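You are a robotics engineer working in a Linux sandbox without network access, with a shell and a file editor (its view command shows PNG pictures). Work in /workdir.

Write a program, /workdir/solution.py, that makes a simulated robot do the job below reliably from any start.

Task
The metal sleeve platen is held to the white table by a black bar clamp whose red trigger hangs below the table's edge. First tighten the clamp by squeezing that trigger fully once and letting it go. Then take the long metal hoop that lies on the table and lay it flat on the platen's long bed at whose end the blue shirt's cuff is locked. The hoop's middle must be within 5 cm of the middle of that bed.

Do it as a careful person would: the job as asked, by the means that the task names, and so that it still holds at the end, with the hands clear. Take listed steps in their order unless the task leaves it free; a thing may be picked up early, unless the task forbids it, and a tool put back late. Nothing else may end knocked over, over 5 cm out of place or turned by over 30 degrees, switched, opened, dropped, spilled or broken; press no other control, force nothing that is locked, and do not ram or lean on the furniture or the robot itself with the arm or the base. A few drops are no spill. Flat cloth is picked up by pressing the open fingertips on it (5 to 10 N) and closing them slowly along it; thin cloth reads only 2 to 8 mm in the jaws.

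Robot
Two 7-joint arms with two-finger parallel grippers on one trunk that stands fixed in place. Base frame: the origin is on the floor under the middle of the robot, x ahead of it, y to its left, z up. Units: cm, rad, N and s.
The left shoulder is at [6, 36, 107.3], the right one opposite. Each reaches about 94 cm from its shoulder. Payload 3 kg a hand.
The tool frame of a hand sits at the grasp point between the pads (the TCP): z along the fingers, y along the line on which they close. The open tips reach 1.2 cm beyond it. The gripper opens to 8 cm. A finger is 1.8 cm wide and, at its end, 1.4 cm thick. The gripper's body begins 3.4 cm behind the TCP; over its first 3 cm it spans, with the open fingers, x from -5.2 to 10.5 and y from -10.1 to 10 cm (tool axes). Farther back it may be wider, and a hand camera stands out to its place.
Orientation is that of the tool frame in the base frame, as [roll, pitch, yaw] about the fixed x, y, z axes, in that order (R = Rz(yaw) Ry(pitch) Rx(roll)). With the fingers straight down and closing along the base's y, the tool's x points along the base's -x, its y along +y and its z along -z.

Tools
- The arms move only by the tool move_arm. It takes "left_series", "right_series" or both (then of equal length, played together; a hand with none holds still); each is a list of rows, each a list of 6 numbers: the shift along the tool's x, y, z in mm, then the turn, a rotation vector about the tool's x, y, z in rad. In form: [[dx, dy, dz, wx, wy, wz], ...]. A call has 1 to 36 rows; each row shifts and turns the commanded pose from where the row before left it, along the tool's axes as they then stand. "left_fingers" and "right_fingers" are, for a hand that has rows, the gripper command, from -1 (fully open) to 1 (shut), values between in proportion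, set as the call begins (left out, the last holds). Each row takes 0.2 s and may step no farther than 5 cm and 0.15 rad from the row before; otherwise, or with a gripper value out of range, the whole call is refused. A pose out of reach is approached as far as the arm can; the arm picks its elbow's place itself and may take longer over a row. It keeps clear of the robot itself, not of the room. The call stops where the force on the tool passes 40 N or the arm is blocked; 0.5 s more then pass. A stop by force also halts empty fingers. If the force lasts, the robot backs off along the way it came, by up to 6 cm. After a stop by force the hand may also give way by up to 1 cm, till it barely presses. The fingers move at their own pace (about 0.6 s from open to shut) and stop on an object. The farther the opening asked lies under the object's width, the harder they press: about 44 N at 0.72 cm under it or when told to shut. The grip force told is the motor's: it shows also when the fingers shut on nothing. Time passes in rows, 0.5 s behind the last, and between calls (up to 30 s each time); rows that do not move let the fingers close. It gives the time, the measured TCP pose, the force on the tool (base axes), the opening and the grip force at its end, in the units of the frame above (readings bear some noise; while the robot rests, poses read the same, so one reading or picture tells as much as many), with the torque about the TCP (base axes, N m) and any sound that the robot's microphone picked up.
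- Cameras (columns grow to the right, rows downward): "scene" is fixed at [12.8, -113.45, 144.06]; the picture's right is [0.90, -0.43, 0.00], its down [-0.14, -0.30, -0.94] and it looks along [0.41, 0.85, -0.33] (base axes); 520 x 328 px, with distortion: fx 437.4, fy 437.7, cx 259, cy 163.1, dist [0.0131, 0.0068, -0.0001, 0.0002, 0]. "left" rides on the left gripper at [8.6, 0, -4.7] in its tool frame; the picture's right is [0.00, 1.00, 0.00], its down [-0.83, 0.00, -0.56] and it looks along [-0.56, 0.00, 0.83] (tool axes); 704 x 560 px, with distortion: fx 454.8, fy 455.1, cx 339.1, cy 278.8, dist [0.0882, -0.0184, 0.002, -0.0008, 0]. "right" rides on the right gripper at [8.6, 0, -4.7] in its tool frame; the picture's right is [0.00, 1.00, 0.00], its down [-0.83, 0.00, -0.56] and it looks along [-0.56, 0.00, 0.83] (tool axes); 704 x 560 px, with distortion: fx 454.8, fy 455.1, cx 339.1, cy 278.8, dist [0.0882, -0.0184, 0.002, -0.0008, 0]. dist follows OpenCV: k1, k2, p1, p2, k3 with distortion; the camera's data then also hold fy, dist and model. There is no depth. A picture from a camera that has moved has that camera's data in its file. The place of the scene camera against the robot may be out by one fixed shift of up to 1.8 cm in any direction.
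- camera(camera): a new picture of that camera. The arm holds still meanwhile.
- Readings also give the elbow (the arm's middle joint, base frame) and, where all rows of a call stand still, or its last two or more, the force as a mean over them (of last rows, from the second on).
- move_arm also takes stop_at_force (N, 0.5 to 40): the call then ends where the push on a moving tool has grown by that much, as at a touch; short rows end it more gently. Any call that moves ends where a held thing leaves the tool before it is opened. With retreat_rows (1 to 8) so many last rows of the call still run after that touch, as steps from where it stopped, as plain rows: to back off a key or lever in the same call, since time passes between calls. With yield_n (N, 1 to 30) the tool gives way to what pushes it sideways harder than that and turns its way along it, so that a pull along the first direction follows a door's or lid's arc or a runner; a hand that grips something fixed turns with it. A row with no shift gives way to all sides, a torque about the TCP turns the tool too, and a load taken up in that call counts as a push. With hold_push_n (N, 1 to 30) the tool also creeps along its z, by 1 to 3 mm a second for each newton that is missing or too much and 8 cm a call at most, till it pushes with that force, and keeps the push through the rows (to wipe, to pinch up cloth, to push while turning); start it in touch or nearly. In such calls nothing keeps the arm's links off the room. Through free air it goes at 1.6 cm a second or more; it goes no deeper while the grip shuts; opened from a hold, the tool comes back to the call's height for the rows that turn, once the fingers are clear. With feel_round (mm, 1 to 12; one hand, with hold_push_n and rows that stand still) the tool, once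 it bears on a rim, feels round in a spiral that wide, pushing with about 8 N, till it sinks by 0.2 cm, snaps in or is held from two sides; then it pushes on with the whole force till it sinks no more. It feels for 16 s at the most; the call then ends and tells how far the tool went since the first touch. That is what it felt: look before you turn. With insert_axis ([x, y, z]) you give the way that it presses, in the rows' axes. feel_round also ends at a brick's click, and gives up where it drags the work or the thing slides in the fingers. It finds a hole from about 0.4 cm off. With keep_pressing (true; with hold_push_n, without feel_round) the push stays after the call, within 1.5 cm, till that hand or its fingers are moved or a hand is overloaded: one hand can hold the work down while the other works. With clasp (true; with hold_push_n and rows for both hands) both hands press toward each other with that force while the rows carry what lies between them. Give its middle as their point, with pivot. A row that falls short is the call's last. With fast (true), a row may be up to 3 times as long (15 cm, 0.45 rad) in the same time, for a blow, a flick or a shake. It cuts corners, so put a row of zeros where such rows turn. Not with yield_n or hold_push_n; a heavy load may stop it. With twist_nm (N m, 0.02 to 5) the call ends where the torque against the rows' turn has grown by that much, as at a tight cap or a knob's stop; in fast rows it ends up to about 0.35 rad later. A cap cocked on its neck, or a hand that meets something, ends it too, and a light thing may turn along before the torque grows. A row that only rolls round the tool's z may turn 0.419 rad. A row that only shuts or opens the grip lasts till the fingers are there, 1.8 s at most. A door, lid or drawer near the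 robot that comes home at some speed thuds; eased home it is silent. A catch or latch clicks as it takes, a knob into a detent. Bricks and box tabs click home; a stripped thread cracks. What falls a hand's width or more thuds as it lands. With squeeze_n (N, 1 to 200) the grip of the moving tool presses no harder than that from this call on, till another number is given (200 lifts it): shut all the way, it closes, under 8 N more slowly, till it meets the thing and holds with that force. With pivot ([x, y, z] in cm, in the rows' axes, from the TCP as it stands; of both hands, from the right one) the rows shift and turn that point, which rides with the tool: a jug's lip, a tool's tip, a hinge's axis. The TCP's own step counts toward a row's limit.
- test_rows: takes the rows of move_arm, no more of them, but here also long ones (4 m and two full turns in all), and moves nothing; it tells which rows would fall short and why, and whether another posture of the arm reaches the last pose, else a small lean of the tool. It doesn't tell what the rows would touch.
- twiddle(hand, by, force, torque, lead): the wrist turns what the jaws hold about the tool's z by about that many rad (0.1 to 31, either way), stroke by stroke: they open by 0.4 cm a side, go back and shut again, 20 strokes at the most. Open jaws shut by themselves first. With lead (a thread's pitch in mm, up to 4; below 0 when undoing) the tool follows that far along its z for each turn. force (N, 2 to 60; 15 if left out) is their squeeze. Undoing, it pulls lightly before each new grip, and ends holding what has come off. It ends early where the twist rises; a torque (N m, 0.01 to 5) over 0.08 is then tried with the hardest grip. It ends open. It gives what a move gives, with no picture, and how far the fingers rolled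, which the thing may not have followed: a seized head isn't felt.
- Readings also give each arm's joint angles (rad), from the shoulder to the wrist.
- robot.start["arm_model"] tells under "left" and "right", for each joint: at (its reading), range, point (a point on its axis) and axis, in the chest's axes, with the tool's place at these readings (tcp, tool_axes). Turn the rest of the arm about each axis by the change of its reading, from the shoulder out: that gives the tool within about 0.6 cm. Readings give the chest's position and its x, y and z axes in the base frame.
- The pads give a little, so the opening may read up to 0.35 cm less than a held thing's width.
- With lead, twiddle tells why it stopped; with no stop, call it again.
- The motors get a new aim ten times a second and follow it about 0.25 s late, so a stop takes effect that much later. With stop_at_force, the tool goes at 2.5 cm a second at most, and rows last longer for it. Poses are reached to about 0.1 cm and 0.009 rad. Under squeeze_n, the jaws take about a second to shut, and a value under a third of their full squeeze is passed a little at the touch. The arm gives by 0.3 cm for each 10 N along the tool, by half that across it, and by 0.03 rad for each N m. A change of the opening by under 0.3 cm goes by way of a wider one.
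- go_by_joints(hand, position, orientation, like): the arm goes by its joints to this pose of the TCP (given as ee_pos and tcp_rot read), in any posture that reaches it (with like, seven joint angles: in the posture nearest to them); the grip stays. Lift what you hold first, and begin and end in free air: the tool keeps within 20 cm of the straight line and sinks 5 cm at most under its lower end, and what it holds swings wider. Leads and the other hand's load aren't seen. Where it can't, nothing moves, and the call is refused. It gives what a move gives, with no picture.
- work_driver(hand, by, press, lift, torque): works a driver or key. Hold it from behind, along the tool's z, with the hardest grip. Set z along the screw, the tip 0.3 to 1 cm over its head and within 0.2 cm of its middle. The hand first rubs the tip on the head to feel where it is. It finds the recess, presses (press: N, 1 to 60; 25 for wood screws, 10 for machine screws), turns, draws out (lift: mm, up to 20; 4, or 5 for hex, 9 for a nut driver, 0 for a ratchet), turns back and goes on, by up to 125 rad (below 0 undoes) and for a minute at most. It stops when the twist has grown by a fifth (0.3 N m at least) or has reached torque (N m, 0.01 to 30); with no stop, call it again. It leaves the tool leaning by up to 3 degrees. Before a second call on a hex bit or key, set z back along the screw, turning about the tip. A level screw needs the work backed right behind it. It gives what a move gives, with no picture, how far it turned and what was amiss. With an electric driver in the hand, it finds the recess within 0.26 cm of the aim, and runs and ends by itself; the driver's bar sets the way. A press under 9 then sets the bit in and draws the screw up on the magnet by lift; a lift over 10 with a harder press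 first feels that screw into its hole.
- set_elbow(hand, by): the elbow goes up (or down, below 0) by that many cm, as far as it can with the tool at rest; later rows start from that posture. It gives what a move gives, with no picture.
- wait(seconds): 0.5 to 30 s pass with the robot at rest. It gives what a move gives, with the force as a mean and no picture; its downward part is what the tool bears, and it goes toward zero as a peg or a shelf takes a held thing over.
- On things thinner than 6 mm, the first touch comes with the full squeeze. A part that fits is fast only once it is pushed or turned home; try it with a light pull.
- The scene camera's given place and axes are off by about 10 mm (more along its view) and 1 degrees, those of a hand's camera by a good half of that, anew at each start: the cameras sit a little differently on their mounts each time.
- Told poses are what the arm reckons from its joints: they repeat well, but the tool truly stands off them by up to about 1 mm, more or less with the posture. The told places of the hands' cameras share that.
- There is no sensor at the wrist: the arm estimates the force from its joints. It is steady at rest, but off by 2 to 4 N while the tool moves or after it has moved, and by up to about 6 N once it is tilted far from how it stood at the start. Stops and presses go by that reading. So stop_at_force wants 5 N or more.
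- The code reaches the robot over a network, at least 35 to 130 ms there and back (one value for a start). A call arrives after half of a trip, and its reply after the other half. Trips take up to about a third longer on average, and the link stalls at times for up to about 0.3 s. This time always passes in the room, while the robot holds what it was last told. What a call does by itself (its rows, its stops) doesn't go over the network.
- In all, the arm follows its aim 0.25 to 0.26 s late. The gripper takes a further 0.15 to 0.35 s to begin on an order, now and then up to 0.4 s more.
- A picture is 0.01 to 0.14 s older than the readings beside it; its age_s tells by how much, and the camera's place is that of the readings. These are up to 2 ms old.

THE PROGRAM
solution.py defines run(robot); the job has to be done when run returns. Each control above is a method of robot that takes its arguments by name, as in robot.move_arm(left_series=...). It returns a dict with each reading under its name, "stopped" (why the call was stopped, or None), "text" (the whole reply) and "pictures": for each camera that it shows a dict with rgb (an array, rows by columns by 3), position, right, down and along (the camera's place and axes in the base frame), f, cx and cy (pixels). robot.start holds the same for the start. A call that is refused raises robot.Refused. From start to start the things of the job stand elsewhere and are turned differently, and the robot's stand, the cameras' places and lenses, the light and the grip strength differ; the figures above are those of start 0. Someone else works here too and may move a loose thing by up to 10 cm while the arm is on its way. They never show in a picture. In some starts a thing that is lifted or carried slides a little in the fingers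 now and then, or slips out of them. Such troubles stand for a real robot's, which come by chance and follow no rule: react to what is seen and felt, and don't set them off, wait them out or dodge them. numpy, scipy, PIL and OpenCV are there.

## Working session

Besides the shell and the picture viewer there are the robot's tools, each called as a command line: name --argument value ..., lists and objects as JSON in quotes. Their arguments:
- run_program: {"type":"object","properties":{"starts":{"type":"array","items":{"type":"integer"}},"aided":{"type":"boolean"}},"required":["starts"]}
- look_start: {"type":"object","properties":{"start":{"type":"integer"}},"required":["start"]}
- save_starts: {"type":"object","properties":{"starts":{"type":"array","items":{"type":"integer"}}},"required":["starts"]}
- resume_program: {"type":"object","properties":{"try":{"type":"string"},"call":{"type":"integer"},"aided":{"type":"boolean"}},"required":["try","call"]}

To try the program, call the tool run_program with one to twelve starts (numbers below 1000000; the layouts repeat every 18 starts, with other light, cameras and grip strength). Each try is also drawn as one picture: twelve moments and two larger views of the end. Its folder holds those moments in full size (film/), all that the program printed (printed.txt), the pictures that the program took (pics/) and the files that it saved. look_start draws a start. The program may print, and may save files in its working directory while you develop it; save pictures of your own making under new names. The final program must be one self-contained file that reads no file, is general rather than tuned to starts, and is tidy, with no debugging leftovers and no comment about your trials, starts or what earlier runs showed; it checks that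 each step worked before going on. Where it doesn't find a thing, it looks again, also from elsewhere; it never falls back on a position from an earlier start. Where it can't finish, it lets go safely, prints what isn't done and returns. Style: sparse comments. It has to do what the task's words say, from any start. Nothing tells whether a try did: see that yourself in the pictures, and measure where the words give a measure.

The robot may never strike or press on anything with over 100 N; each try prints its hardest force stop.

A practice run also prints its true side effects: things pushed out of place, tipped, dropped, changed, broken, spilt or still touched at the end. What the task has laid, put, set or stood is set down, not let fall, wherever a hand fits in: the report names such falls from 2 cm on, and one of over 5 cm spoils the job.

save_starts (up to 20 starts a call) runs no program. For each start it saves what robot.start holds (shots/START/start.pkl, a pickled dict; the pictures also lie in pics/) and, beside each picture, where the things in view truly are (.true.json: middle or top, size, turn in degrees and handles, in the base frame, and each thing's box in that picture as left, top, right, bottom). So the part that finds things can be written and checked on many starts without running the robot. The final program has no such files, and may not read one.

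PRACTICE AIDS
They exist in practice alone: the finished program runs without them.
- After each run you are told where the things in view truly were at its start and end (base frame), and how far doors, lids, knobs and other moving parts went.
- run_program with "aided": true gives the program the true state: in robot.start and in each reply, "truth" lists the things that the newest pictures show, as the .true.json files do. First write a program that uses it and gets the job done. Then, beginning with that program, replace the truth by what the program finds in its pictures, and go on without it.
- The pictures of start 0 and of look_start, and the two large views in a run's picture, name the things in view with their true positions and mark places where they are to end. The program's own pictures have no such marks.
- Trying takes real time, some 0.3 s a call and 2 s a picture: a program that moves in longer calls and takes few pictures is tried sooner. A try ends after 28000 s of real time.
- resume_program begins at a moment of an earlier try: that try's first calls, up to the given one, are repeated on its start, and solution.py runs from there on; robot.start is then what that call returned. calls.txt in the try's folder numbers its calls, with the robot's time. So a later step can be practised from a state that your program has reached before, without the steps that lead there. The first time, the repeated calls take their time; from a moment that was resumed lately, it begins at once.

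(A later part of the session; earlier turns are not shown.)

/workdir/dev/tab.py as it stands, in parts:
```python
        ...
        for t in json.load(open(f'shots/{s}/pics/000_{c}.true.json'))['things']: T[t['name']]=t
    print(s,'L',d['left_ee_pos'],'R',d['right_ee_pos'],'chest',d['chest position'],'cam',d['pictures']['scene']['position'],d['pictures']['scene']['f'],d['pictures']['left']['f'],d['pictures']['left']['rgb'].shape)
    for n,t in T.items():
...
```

View /workdir/dev/m0.png

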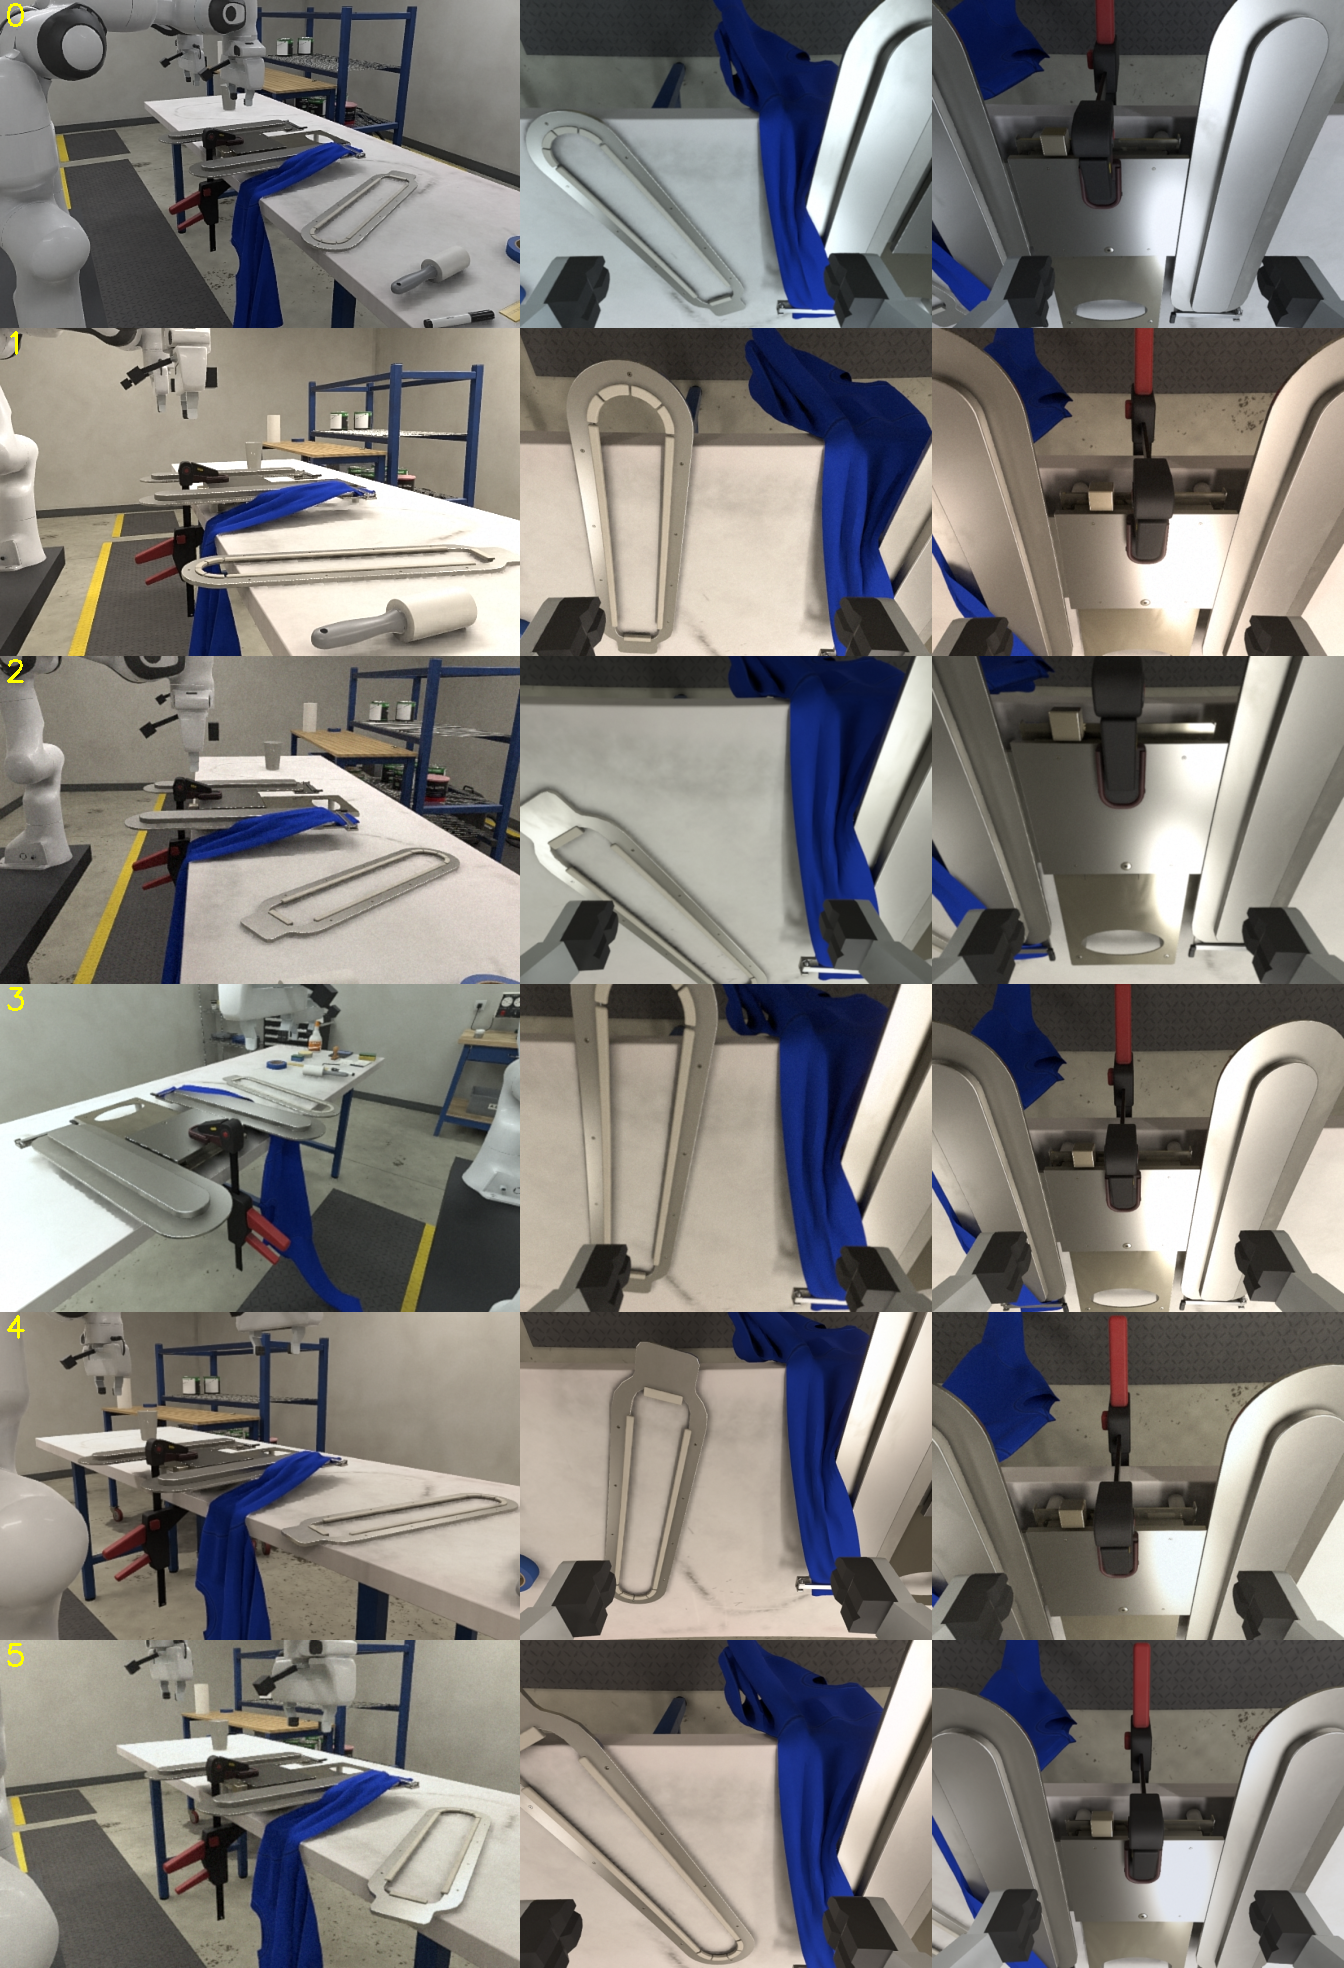

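View /workdir/dev/m1.png

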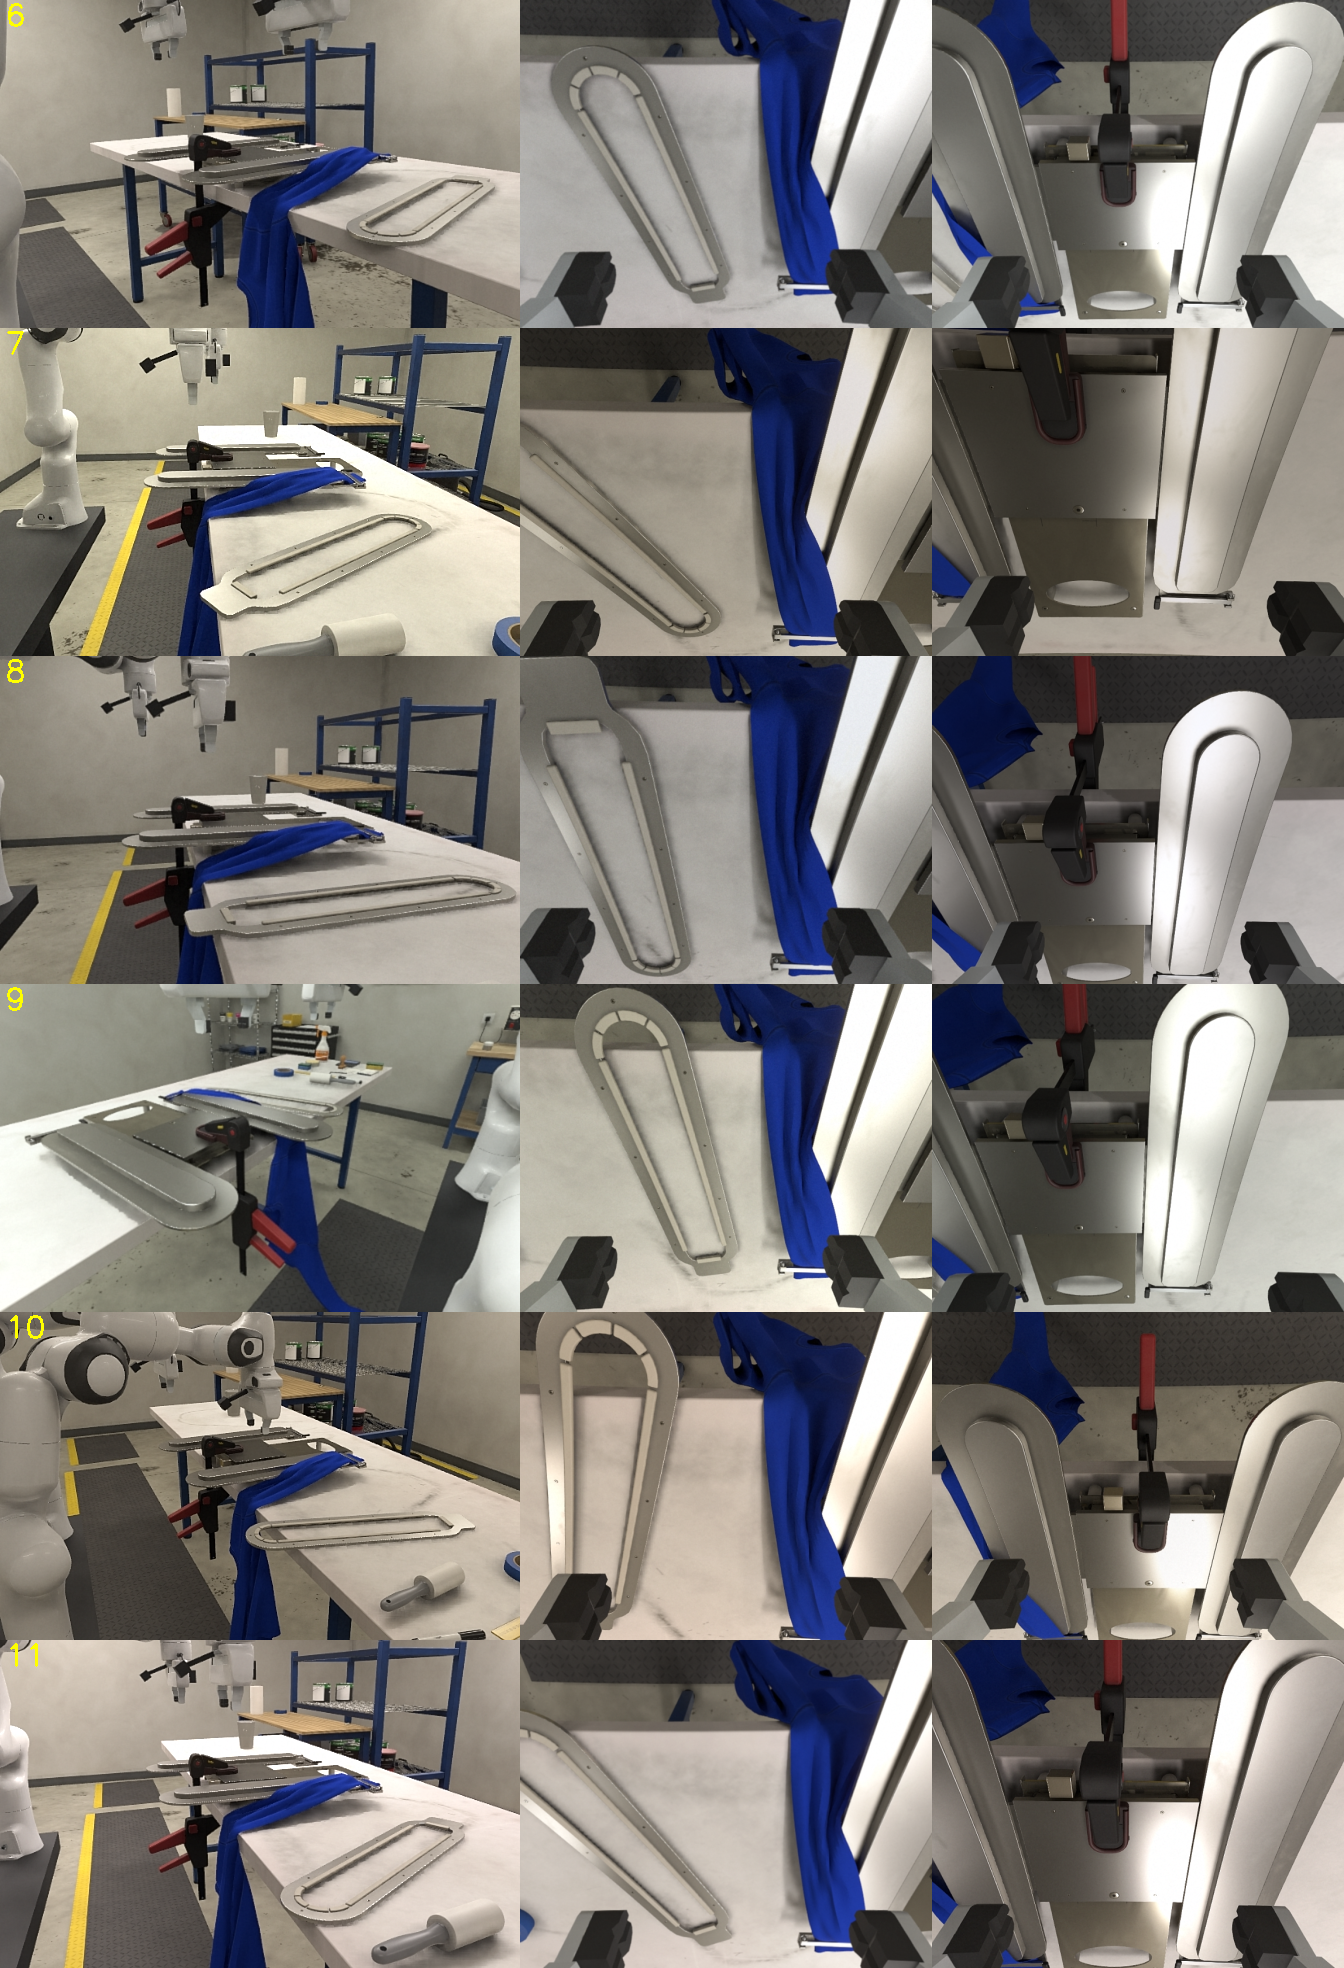

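View /workdir/dev/m2.png

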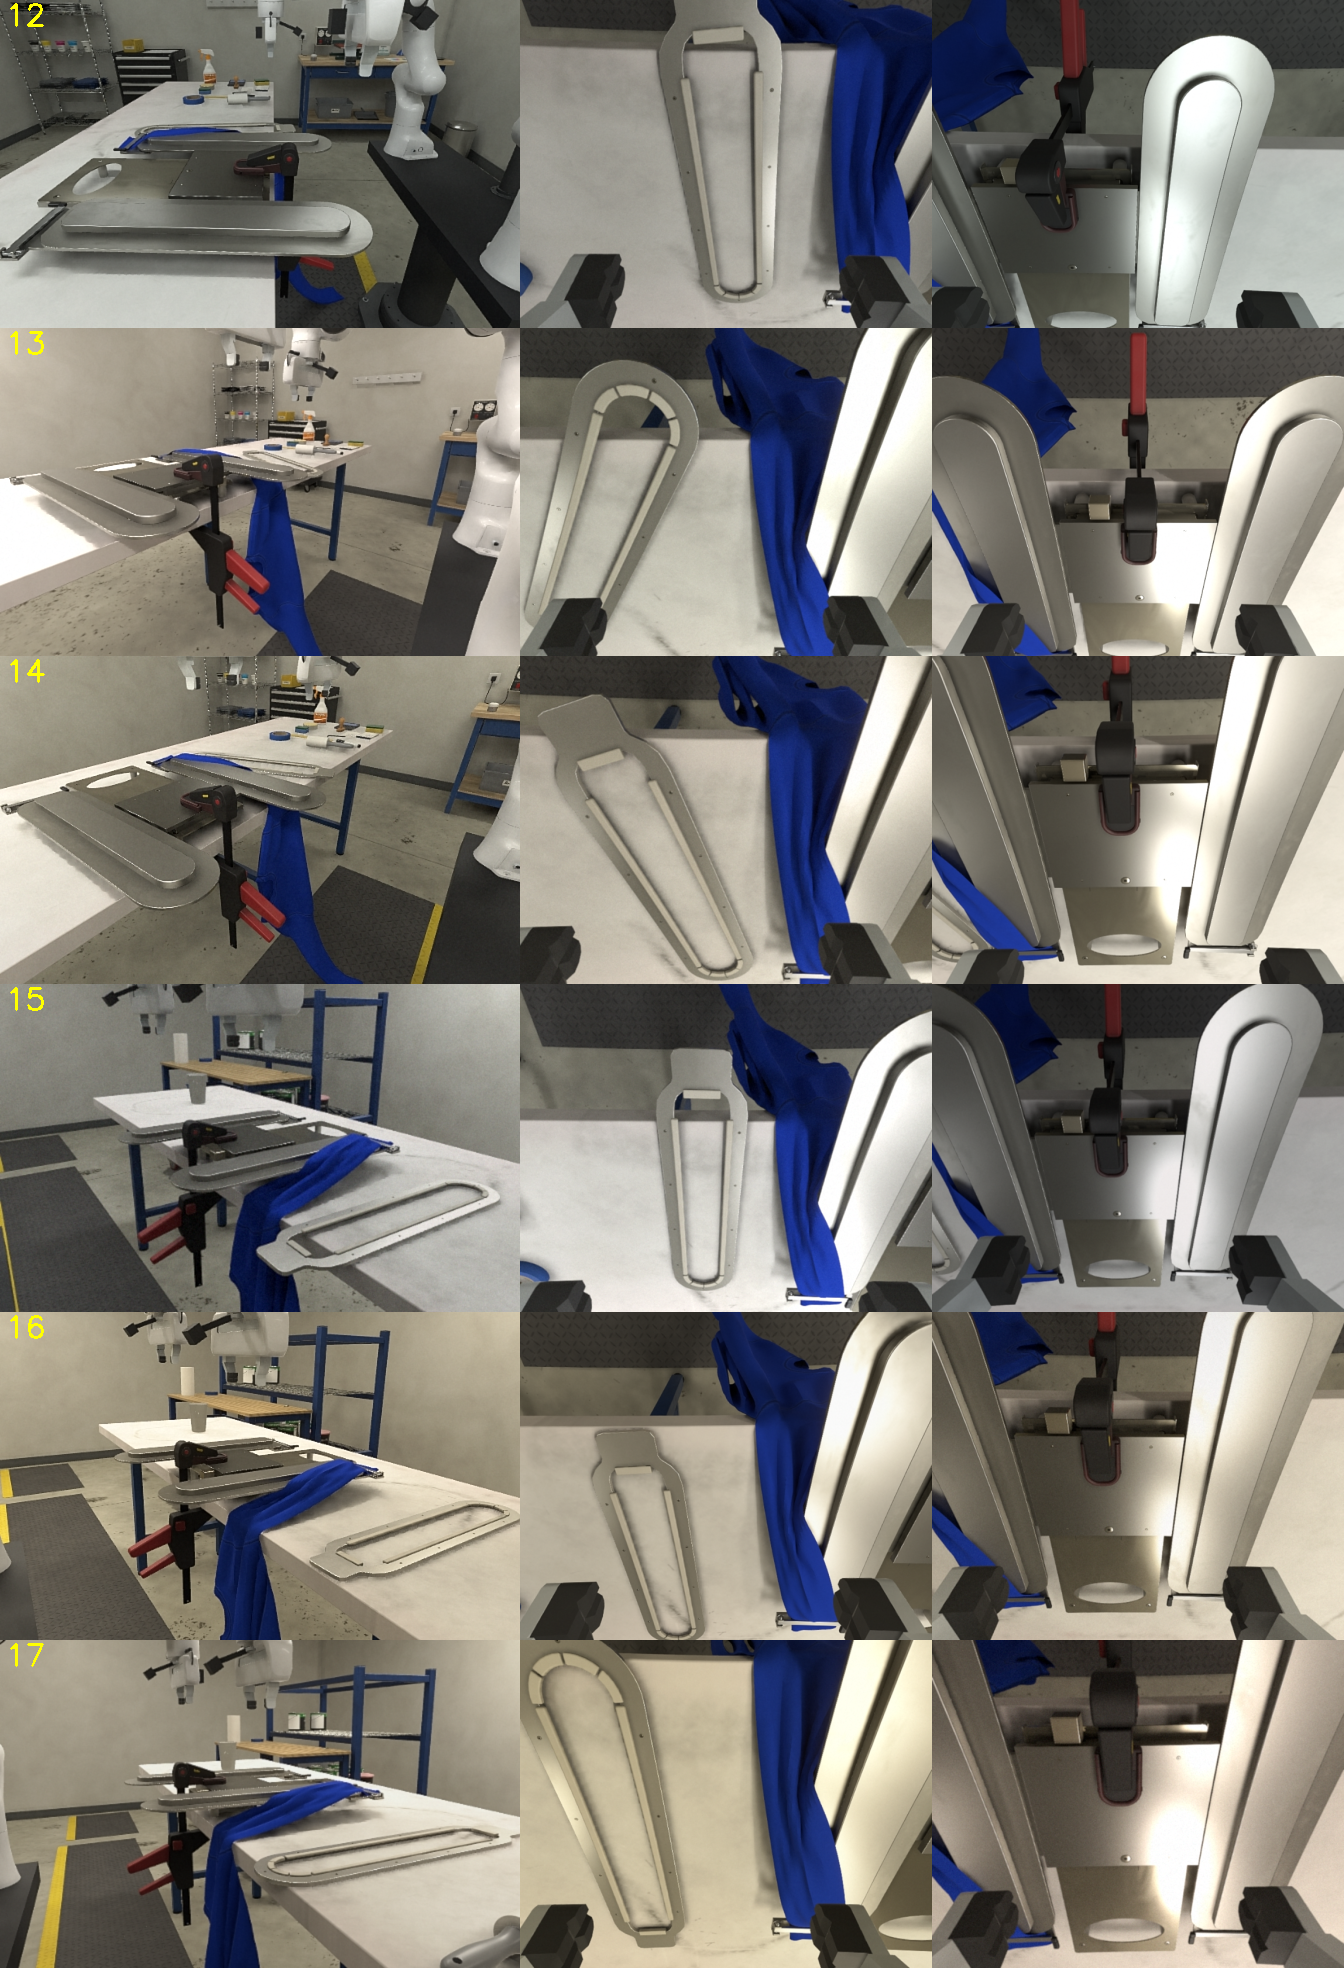

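```bash
cd /workdir; cat > dev/u.py <<'E'
import json,pickle,glob,os
import numpy as np,cv2
def load_start(s):
    d=pickle.load(open(f'/workdir/shots/{s}/start.pkl','rb'))
    T={}
    for c in ['scene','left','right']:
        for t in json.load(open(f'/workdir/shots/{s}/pics/000_{c}.true.json'))['things']: T[t['name']]=t
    return d,T
def load_pic(png):
    p=json.load(open(png[:-4]+'.json'))
    for k in ['position','right','down','along','dist']: p[k]=np.array(p[k],float)
    p['rgb']=cv2.imread(png)[:,:,::-1].copy()
    return p
def project(p,P):
    P=np.asarray(P,float); d=P-p['position']
    z=d@p['along']; z=np.where(z>1e-3,z,np.nan)
    x=d@p['right']/z; y=d@p['down']/z
    k1,k2,p1,p2,k3=p['dist']; r=x*x+y*y
    r=np.where(r<2.0,r,np.nan)
    g=1+k1*r+k2*r*r+k3*r**3
    xd=x*g+2*p1*x*y+p2*(r+2*x*x); yd=y*g+p1*(r+2*y*y)+2*p2*x*y
    return np.stack([p['f']*xd+p['cx'],p['fy']*yd+p['cy']],-1)
def rays(p,uv):
    K=np.array([[p['f'],0,p['cx']],[0,p['fy'],p['cy']],[0,0,1]])
    n=cv2.undistortPoints(np.asarray(uv,float).reshape(-1,1,2),K,p['dist']).reshape(-1,2)
    r=n[:,:1]*p['right']+n[:,1:]*p['down']+p['along']
    return r/np.linalg.norm(r,axis=1,keepdims=True)
def rect(p,o,ex,ey,xr,yr,s=10,grid=0,gamma=1):
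    xs=np.arange(xr[0],xr[1],1/s); ys=np.arange(yr[1],yr[0],-1/s)
    X,Y=np.meshgrid(xs,ys)
    P=np.array(o,float)+X[...,None]*np.array(ex,float)+Y[...,None]*np.array(ey,float)
    uv=np.nan_to_num(project(p,P),nan=-10).astype(np.float32)
    im=cv2.remap(p['rgb'][:,:,::-1].copy(),uv[...,0],uv[...,1],cv2.INTER_CUBIC)
    if gamma!=1: im=(255*(im/255.)**gamma).astype(np.uint8)
    if grid:
        ov=im.copy()
        for x in np.arange(np.ceil(xr[0]/grid)*grid,xr[1],grid):
            c=int(round((x-xr[0])*s)); cv2.line(ov,(c,0),(c,im.shape[0]),(0,255,0),1)
        for y in np.arange(np.ceil(yr[0]/grid)*grid,yr[1],grid):
            c=int(round((yr[1]-y)*s)); cv2.line(ov,(0,c),(im.shape[1],c),(0,255,0),1)
        im=cv2.addWeighted(im,.75,ov,.25,0)
        for x in np.arange(np.ceil(xr[0]/grid)*grid,xr[1],grid):
            cv2.putText(im,f'{x:g}',(int((x-xr[0])*s)+1,10),0,.35,(0,255,255),1)
        for y in np.arange(np.ceil(yr[0]/grid)*grid,yr[1],grid):
            cv2.putText(im,f'{y:g}',(1,int((yr[1]-y)*s)-1),0,.35,(0,255,255),1)
    return im
E
cat > dev/a.py <<'E'
from u import *
ims=[]
for s in [1,8,17,4]:
    d,T=load_start(s)
    ims.append(rect(d['pictures']['scene'],T['clamp trigger']['pivot'],[1,0,0],[0,0,1],(-45,15),(-15,30),10,5,.7))
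cv2.imwrite('/workdir/dev/o.png',np.vstack([np.hstack(ims[:2]),np.hstack(ims[2:])]))
E
cd dev; python a.py
```

```text
(no output)
```

View /workdir/dev/o.png

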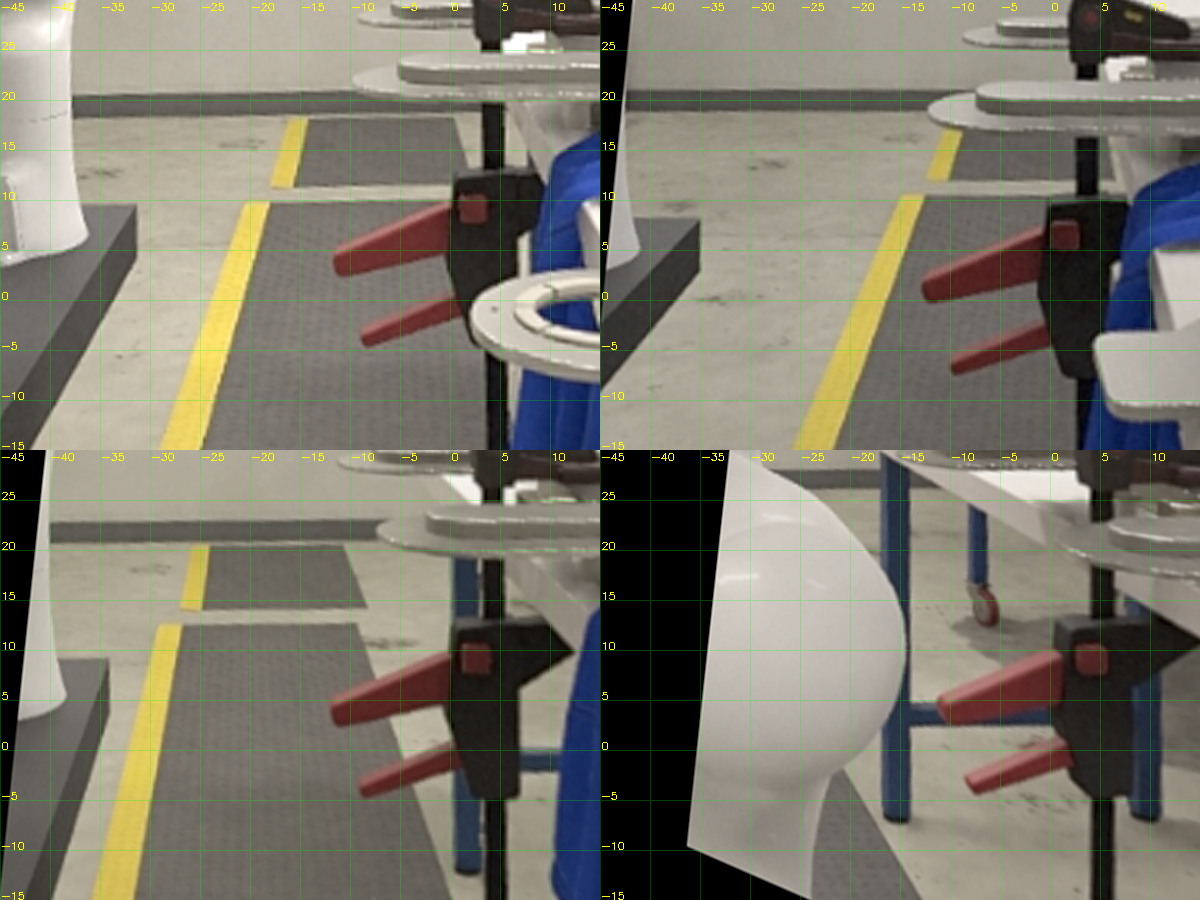

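```bash
cd /workdir; cat > dev/kin.py <<'E'
from u import *
from scipy.spatial.transform import Rotation as Rot
from scipy.optimize import least_squares
D0,_=load_start(0)
CH=np.array([0,0,107.3])
def rv(v): return cv2.Rodrigues(np.asarray(v,float))[0]
class Arm:
    def __init__(s,h):
        m=D0['arm_model'][h]; s.h=h
        s.at=np.array(m['at']); s.rng=np.array(m['range']); s.pt=np.array(m['point'])+CH; s.ax=np.array(m['axis']); s.tcp=np.array(m['tcp'])+CH; s.R=np.array(m['tool_axes']).T
    def fk(s,q):
        R=np.eye(3); t=np.zeros(3); pts=[];axs=[]
        for i in range(7):
            pts.append(R@s.pt[i]+t); axs.append(R@s.ax[i])
            Ri=rv(s.ax[i]*(q[i]-s.at[i])); t=R@(s.pt[i]-Ri@s.pt[i])+t; R=R@Ri
        return R@s.tcp+t,R@s.R,np.array(pts),np.array(axs)
    def ik(s,p,R,q):
        q=q.copy()
        for it in range(80):
            P,Q,pts,axs=s.fk(q)
            e=np.r_[(p-P)/30,cv2.Rodrigues(R@Q.T)[0].ravel()]
            if np.abs(e).max()<1e-3: return q
            J=np.vstack([np.cross(axs,P-pts).T/30,axs.T])
            dq=J.T@np.linalg.solve(J@J.T+1e-3*np.eye(6),e)
            dq*=min(1,.4/np.abs(dq).max())
            q=np.clip(q+dq,s.rng[:,0],s.rng[:,1])
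        return None
    def sols(s,p,R,n=60):
        g=np.random.default_rng(0); o=[]
        for i in range(n):
            q=s.ik(np.array(p,float),R,g.uniform(s.rng[:,0],s.rng[:,1]) if i else s.at)
            if q is not None: o.append(q)
        return o
    def margin(s,q): return np.minimum(q-s.rng[:,0],s.rng[:,1]-q).min()
def frame(z,x=None,y=None):
    z=np.array(z,float); z/=np.linalg.norm(z)
    if x is not None:
        y=np.cross(z,x)
    y=np.array(y,float); y=y-z*(y@z); y/=np.linalg.norm(y)
    return np.c_[np.cross(y,z),y,z]
def boxd(P,lo,hi): return np.linalg.norm(np.maximum(0,np.maximum(np.array(lo)-P,P-np.array(hi))),axis=-1)
def chain(a,q):
    P,R,pts,_=a.fk(q)
    k=[pts[0],pts[2],pts[3],pts[4],pts[6]-10.7*R[:,2],pts[6]]
    return np.vstack([np.linspace(k[i],k[i+1],10) for i in range(len(k)-1)])
def clear(a,q,piv):
    C=chain(a,q)-[piv[0],piv[1],0]
    beds=min(boxd(C,[-11,11,93],[55,28,98]).min(),boxd(C,[-11,-29,93],[55,-12,98]).min(),boxd(C,[5,-200,85],[80,200,90]).min())
    C=chain(a,q)[25:]
    own=min(boxd(C,[-20,-55,68],[20,55,74]).min(),boxd(C,[0,30,74],[12,42,107]).min())
    return beds,own
E
cat > dev/a.py <<'E'
from kin import *
np.set_printoptions(precision=2,suppress=True,linewidth=200)
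for h,yaws in [('left',[-90,-60,-30,0]),('right',[90,60,30])]:
  a=Arm(h)
  for piv in [(48.4,24.6,70.8),(58.4,29.6,70.8)]:
    for yaw in yaws:
      for sg in (1,-1):
        n=np.array([-.33,0,.94]); u=np.array([.94,0,.33])
        z=u*np.cos(np.radians(yaw))+np.array([0,1,0])*np.sin(np.radians(yaw))
        R=frame(z,y=sg*n)
        p=np.array(piv)+[-9,0,0]
        S=a.sols(p,R,40)
        if not S: print(h,piv,yaw,sg,None); continue
        q=max(S,key=lambda q:min(a.margin(q)*50,*clear(a,q,piv)))
        print(h,piv,yaw,sg,'camdir',R[:,0],q,round(a.margin(q),2),np.array(clear(a,q,piv)),'elb',a.fk(q)[2][3].round(),'wr',a.fk(q)[2][4].round())
E
cd dev; python a.py
```

```text
left (48.4, 24.6, 70.8) -90 1 camdir [0.94 0.   0.33] [ 1.86 -1.33 -2.45  2.36  0.51  0.85  1.6 ] 0.4 [ 7.68 16.65] elb [ 20.  65. 109.] wr [36. 45. 79.]
left (48.4, 24.6, 70.8) -90 -1 camdir [-0.94 -0.   -0.33] [ 1.7  -1.46 -2.41  2.38  0.25  0.78 -1.35] 0.27 [10.77 14.52] elb [ 16.  67. 105.] wr [35. 45. 78.]
left (48.4, 24.6, 70.8) -60 1 camdir [0.82 0.5  0.29] [-1.39  1.42  0.6   2.42  1.04  0.89  1.1 ] 0.3 [13.8   9.68] elb [ 17.  67. 105.] wr [30. 45. 76.]
left (48.4, 24.6, 70.8) -60 -1 camdir [-0.82 -0.5  -0.29] [-2.4  -1.42  2.59  2.48  2.6   2.61 -1.72] 0.27 [9.28 8.08] elb [ 33.  17. 105.] wr [28. 43. 76.]
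left (48.4, 24.6, 70.8) -30 1 camdir [0.47 0.87 0.17] [ 1.7  -1.6  -2.7   2.43  1.39  1.18  0.7 ] 0.13 [20.39  2.69] elb [14. 67. 99.] wr [24. 41. 71.]
left (48.4, 24.6, 70.8) -30 -1 camdir [-0.47 -0.87 -0.17] [-0.15  1.28 -0.03  2.47  2.16  2.3  -2.25] 0.44 [3.49 2.65] elb [ 38.  41. 108.] wr [23. 40. 72.]
left (48.4, 24.6, 70.8) 0 1 camdir [ 0.  1. -0.] [ 0.26  1.36  0.23  2.49 -2.7   2.64  1.64] 0.17 [11.27  0.  ] elb [ 37.  26. 106.] wr [17. 24. 72.]
left (48.4, 24.6, 70.8) 0 -1 camdir [ 0. -1.  0.] [ 0.71  1.3   0.11  2.42 -2.13  2.37 -1.12] 0.43 [10.63  0.  ] elb [ 30.  14. 108.] wr [17. 21. 71.]
left (58.4, 29.6, 70.8) -90 1 camdir [0.94 0.   0.33] [ 1.97 -1.34 -2.42  2.06  0.52  1.04  1.75] 0.33 [10.56 22.99] elb [ 23.  64. 108.] wr [45. 50. 78.]
left (58.4, 29.6, 70.8) -90 -1 camdir [-0.94 -0.   -0.33] [ 1.82 -1.48 -2.33  2.07  0.28  0.97 -1.24] 0.25 [12.91 20.23] elb [ 20.  66. 104.] wr [44. 50. 78.]
left (58.4, 29.6, 70.8) -60 1 camdir [0.82 0.5  0.29] [ 1.87 -1.39 -2.47  2.19  1.07  0.99  1.3 ] 0.34 [16.21 17.15] elb [ 20.  65. 107.] wr [39. 49. 76.]
left (58.4, 29.6, 70.8) -60 -1 camdir [-0.82 -0.5  -0.29] [-2.51 -1.45  2.47  2.25  2.62  2.51 -1.51] 0.24 [13.44 16.41] elb [ 35.  21. 105.] wr [36. 47. 76.]
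left (58.4, 29.6, 70.8) -30 1 camdir [0.47 0.87 0.17] [-1.19  1.44  0.53  2.27  1.61  1.33  0.89] 0.29 [20.5  11.72] elb [ 22.  64. 104.] wr [33. 45. 72.]
left (58.4, 29.6, 70.8) -30 -1 camdir [-0.47 -0.87 -0.17] [-0.05  1.19 -0.13  2.34  2.39  2.23 -1.92] 0.47 [11.54 11.18] elb [ 38.  39. 112.] wr [31. 43. 73.]
left (58.4, 29.6, 70.8) 0 1 camdir [ 0.  1. -0.] [-0.47  1.35  0.27  2.36  2.51  2.28  0.99] 0.35 [13.09  7.43] elb [ 36.  49. 106.] wr [27. 34. 71.]
left (58.4, 29.6, 70.8) 0 -1 camdir [ 0. -1.  0.] [ 0.98  1.32 -0.28  2.31 -2.09  1.96 -0.99] 0.4 [20.79  7.35] elb [ 26.  10. 107.] wr [27. 25. 71.]
right (48.4, 24.6, 70.8) 90 1 camdir [-0.94  0.   -0.33] [ 1.26  1.17 -0.35  1.77  2.71  1.5  -1.52] 0.15 [ 7.68 16.59] elb [ 19.  -6. 113.] wr [36.  4. 79.]
right (48.4, 24.6, 70.8) 90 -1 camdir [ 0.94 -0.    0.33] [ 1.22  1.16 -0.32  1.76  2.68  1.49  1.6 ] 0.18 [ 7.31 16.83] elb [ 19.  -7. 113.] wr [36.  4. 79.]
right (48.4, 24.6, 70.8) 60 1 camdir [-0.82  0.5  -0.29] [ 0.57  1.27  0.43  1.78  2.74  1.47 -2.2 ] 0.12 [6.38 9.65] elb [ 31. -16. 110.] wr [32.  4. 76.]
right (48.4, 24.6, 70.8) 60 -1 camdir [ 0.82 -0.5   0.29] [0.16 1.58 0.81 1.73 2.35 1.21 0.63] 0.15 [8.74 9.69] elb [ 36. -25. 101.] wr [34.  3. 74.]
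right (48.4, 24.6, 70.8) 30 1 camdir [-0.47  0.87 -0.17] [ 0.4   1.66  0.78  1.64  2.76  1.8  -2.57] 0.06 [10.18  3.36] elb [ 32. -19.  99.] wr [24.  8. 71.]
right (48.4, 24.6, 70.8) 30 -1 camdir [ 0.47 -0.87  0.17] [ 1.1   1.29  0.16  1.63 -2.63  1.75  1.14] 0.23 [16.84  1.59] elb [ 20.  -6. 108.] wr [22. 11. 73.]
right (58.4, 29.6, 70.8) 90 1 camdir [-0.94  0.   -0.33] [ 1.11  1.37 -0.35  1.29  2.62  1.3  -1.36] 0.24 [11.25 22.19] elb [ 23.  -8. 106.] wr [45.  9. 78.]
right (58.4, 29.6, 70.8) 90 -1 camdir [ 0.94 -0.    0.33] [ 0.99  1.33 -0.2   1.27  2.49  1.25  1.71] 0.37 [10.09 23.31] elb [ 25. -10. 107.] wr [45.  9. 79.]
right (58.4, 29.6, 70.8) 60 1 camdir [-0.82  0.5  -0.29] [ 0.66  1.38  0.36  1.35  2.73  1.22 -2.03] 0.13 [12.42 19.66] elb [ 30. -14. 106.] wr [40. 10. 76.]
right (58.4, 29.6, 70.8) 60 -1 camdir [ 0.82 -0.5   0.29] [ 1.52  1.52 -0.66  1.34 -2.68  1.2   1.75] 0.18 [20.72 12.63] elb [ 13.  -4. 102.] wr [35. 12. 75.]
right (58.4, 29.6, 70.8) 30 1 camdir [-0.47  0.87 -0.17] [ 1.1   1.45  0.02  1.19 -2.62  1.44 -2.01] 0.25 [21.78 10.65] elb [ 21.  -7. 103.] wr [32. 16. 73.]
right (58.4, 29.6, 70.8) 30 -1 camdir [ 0.47 -0.87  0.17] [ 1.08  1.45  0.05  1.19 -2.65  1.45  1.11] 0.22 [21.54 10.77] elb [ 21.  -7. 103.] wr [32. 16. 73.]
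```

```bash
cd /workdir; cat > dev/base.py <<'E'
import numpy as np, cv2, pickle
from scipy.spatial.transform import Rotation as Rot
np.set_printoptions(precision=2,suppress=True,linewidth=200)
def frame(z,y):
    z=np.array(z,float); z/=np.linalg.norm(z)
    y=np.array(y,float); y=y-z*(y@z); y/=np.linalg.norm(y)
    return np.c_[np.cross(y,z),y,z]
def down(yaw=0,pitch=0):
    return Rot.from_euler('yz',[-pitch,yaw],degrees=True).as_matrix()@np.diag([-1.,1,-1])
class Bot:
    def __init__(s,r): s.r=r; s.last=r.start
    def pose(s,h): return np.array(s.last[h+'_ee_pos'],float),Rot.from_euler('xyz',s.last[h+'_tcp_rot']).as_matrix()
    def rows(s,h,wps,step=4.,turn=.13):
        p,R=s.pose(h); rows=[]
        for p1,R1 in wps:
            p1=np.array(p1,float)
            if R1 is None: R1=R
            w=Rot.from_matrix(R.T@R1).as_rotvec()
            n=int(max(1,np.ceil(np.linalg.norm(p1-p)/step),np.ceil(np.linalg.norm(w)/turn)))
            for i in range(n):
                Ri=R@Rot.from_rotvec(w*i/n).as_matrix()
                rows.append([float(v) for v in np.r_[10*Ri.T@(p1-p)/n,w/n]])
            p,R=p1,R1
        return rows
    def show(s,h,tag=''):
        l=s.last
        print(tag,'t',l['t'],h,l[h+'_ee_pos'],l[h+'_tcp_rot'],'F',l[h+'_force'],'T',l[h+'_wrist_torque'],'gap',l[h+'_finger_gap'],l[h+'_grip_force'],'q',l[h+'_joint angles'],'el',l[h+'_elbow'],l['stopped'],[ (k,v) for k,v in l.items() if 'sound' in k or 'heard' in k])
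    def go(s,h,p,R=None,step=4.,turn=.13,fingers=None,**k):
        rows=s.rows(h,[(p,R)],step,turn)
        if fingers is not None: k[h+'_fingers']=fingers
        for i in range(0,len(rows),36):
            s.last=s.r.move_arm(**{h+'_series':rows[i:i+36]},**k)
            if s.last['stopped']: break
        s.show(h,'go '+str(np.array(p,float)))
    def grip(s,h,v,n=4,**k):
        s.last=s.r.move_arm(**{h+'_series':[[0]*6]*n,h+'_fingers':v},**k); s.show(h,'grip')
    def cam(s,c):
        o=s.r.camera(camera=c); s.o=o; return o['pictures'][c]
def truth(o):
    t=o['truth']
    if isinstance(t,dict): t=t.get('things',t)
    return {a['name']:a for a in t}
E
cat > dev/e1.py <<'E'
def run(robot):
    b=Bot(robot); T=truth(robot.start)
    hc=np.array(T['sleeve hoop']['centre']); piv=np.array(T['clamp trigger']['pivot']); bed=np.array(T['first sleeve bed']['top'])
    b.go('left',[piv[0]-15,piv[1]+15,122],down()); b.cam('left'); print(b.last['text']); print(b.o.keys(), b.o['text'])
    b.go('right',[62,hc[1],138],down()); b.cam('right')
    b.go('right',[72,hc[1],130],down(0,-15)); b.cam('right')
    b.go('right',[64,hc[1],108],down(0,-15)); b.cam('right')
    b.go('right',[78,hc[1],105],down(0,0)); b.cam('right')
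    b.go('right',[90,hc[1],103],down(0,20)); b.cam('right')
    b.go('right',[72,hc[1]-10,100],down(80,10)); b.cam('right')
    b.go('right',[72,hc[1]-10,115],down(80,10))
    b.go('right',[72,bed[1]-15,112],down(80,10)); b.cam('right')
    b.go('right',[55,bed[1]-15,106],down(80,20)); b.cam('right')
    b.go('right',[60,bed[1],135],down(0,-5)); b.cam('right')
    b.go('right',[56,bed[1],112],down(0,-15)); b.cam('right')
    b.go('right',[82,bed[1],110],down(0,15)); b.cam('right')
    b.go('right',[60,-25,125],down(0,0))
    b.go('left',[piv[0]-20,piv[1],112],down()); b.cam('left')
    n=np.array([-.33,0,.94]); u=np.array([.94,0,.33])
    yaw=np.radians(-55)
    z=u*np.cos(yaw)+np.array([0,1,0])*np.sin(yaw)
    for sg in (1,-1):
        R=frame(z,sg*n)
        rows=b.rows('left',[([piv[0]-20,piv[1],100],None),([piv[0]-18,piv[1]+3,78],R),(piv+[-9,0,0]-6*z,R)],step=8,turn=.2)
        print(len(rows),robot.test_rows(left_series=rows)['text'])
E
cat dev/base.py dev/e1.py > solution.py
```

```text
(no output)
```

run_program --starts '[1]' --aided true

```text
start 1: the program ran to its end; ended at 33 s after 30 calls; force stops 0; side effects: none; picture: runs/002_start1/film.png
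truly, at the start (base frame, cm): clamp trigger middle [48.7, 24.6, 69.1], turned to -0.0 degrees (shut 0.0, open 24.0); sleeve hoop middle [81.2, -38.7, 90.6], turned -8.0 degrees; first sleeve bed top [74.3, 4.2, 96.8], turned 0.0 degrees; bar clamp middle [62.2, 24.6, 79.1], turned 0.0 degrees; sleeve platen middle [77.3, 24.1, 94.1], turned 0.0 degrees; clamp release button middle [54.3, 22.4, 80.6], slid to -0.0 (shut 0.0, open 0.6); clamp jaw middle [55.9, 24.6, 77.4], slid to 0.05 (shut 0.0, open -10.5)
truly, at the end (base frame, cm): clamp trigger middle [48.7, 24.6, 69.1], turned to -0.0 degrees (shut 0.0, open 24.0); sleeve hoop middle [81.2, -38.7, 90.6], turned -8.0 degrees; first sleeve bed top [74.3, 4.2, 96.8], turned 0.0 degrees; bar clamp middle [62.2, 24.6, 79.1], turned 0.0 degrees; clamp release button middle [54.3, 22.4, 80.6], slid to -0.0 (shut 0.0, open 0.6); clamp jaw middle [55.9, 24.6, 77.4], slid to 0.05 (shut 0.0, open -10.5); sleeve platen middle [77.3, 24.1, 94.1], turned 0.0 degrees
truly, parts that move: clamp trigger turns from 0 (shut) to 24 (open) degrees: -0 at the start, -0 to -0 on the way, -0 at the end; clamp release button slides from 0 (shut) to 6 (open) mm: -0 at the start, -0 to -0 on the way, -0 at the end; clamp jaw slides from 0 (shut) to -105 (open) mm: 0.5 at the start, 0.5 to 0.5 on the way, 0.5 at the end; first cuff lock turns from 0 (shut) to 100 (open) degrees: 0.7 at the start, 0.7 to 0.7 on the way, 0.7 at the end
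 [-0.033, 0.866, 0.003, 0.972, 0.002, 0.953, -0.031] el [35.39, -36.88, 121.52] None []
go [ 72.  -48.7 100. ] t 14.4 right [72.06, -48.83, 99.95] [-3.14, 0.182, -1.735] F [0.5, -0.6, -1.3] T [0.12, 0.04, -0.13] gap 8.0 0.0 q [-0.501, 0.468, 0.318, 1.635, 0.047, 1.066, -1.646] el [25.9, -44.0, 131.98] None []
go [ 72.  -48.7 115. ] t 15.9 right [72.0, -48.63, 115.08] [3.14, 0.171, -1.751] F [0.9, -1.1, -1.8] T [0.06, 0.07, -0.06] gap 8.0 0.2 q [-0.485, 0.393, 0.319, 1.356, 0.051, 1.415, -1.588] el [24.3, -42.7, 133.5] None []
go [ 72.  -10.8 112. ] t 18.5 right [72.05, -10.82, 111.87] [3.138, 0.169, -1.75] F [1.4, -0.8, -1.5] T [-0.14, 0.08, -0.04] gap 8.0 0.0 q [-0.017, 0.476, 0.456, 1.361, -0.063, 1.258, -0.99] el [27.09, -32.7, 131.99] None []
go [ 55.  -10.8 106. ] t 20.5 right [55.01, -10.92, 106.03] [-3.135, 0.351, -1.742] F [1.7, 0.2, 0.8] T [-0.15, 0.19, -0.18] gap 8.0 0.0 q [-0.14, -0.073, 0.541, 2.232, 0.452, 0.824, -1.279] el [11.29, -32.4, 139.32] None []
go [ 60.    4.2 135. ] t 23.8 right [59.22, 1.9, 130.62] [3.098, -0.032, -2.925] F [1.2, -1.5, -0.3] T [0.07, 0.13, 0.0] gap 8.0 0.0 q [0.394, 0.658, 0.559, 0.524, -0.307, 2.016, 0.501] el [27.29, -22.4, 128.02] None []
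go [ 56.    4.2 112. ] t 25.9 right [56.05, 4.27, 111.95] [3.14, -0.257, 3.14] F [-0.4, 0.2, -0.1] T [-0.16, 0.01, -0.15] gap 8.0 0.0 q [0.152, 0.494, 0.644, 1.335, -0.11, 1.588, 0.775] el [25.8, -27.9, 131.99] None []
go [ 82.    4.2 110. ] t 27.9 right [73.39, 4.15, 110.53] [3.142, 0.089, -3.14] F [0.6, 0.0, 0.3] T [-0.07, -0.11, -0.02] gap 8.0 0.0 q [0.447, 1.004, 0.365, 0.466, -0.36, 1.625, 0.602] el [32.48, -19.99, 117.8] None []
go [ 60. -25. 125.] t 30.8 right [59.96, -25.04, 124.97] [-3.14, 0.005, -3.14] F [0.7, -0.1, -1.4] T [-0.15, 0.14, 0.03] gap 8.0 0.0 q [-0.124, -0.028, 0.319, 1.642, 0.007, 1.522, 0.194] el [13.2, -34.29, 139.08] None []
go [ 33.4  24.6 112. ] t 32.4 left [33.36, 24.58, 112.0] [3.138, 0.0, -3.14] F [0.5, -0.8, 0.7] T [-0.04, 0.01, 0.1] gap 8.0 0.1 q [0.159, -0.869, 0.19, 2.672, 0.145, 1.332, 0.25] el [-12.9, 37.49, 133.89] None []
19 left hand would fall short: row 5, 6, 7, 8, 9, 10, 11, 12, 13, 14, 15, 16, 17, 18, 19 (row 5: joint 2, 4 at its end (1 is at the shoulder); short by 1.0 cm and 0.122 rad; another posture of the arm reaches the last pose)
13 left hand would fall short: row 4, 5, 6, 7, 8, 9, 10, 11, 12, 13 (row 4: joint 4 at its end (1 is at the shoulder); short by 0.3 cm and 0.017 rad; another posture of the arm reaches the last pose)
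```

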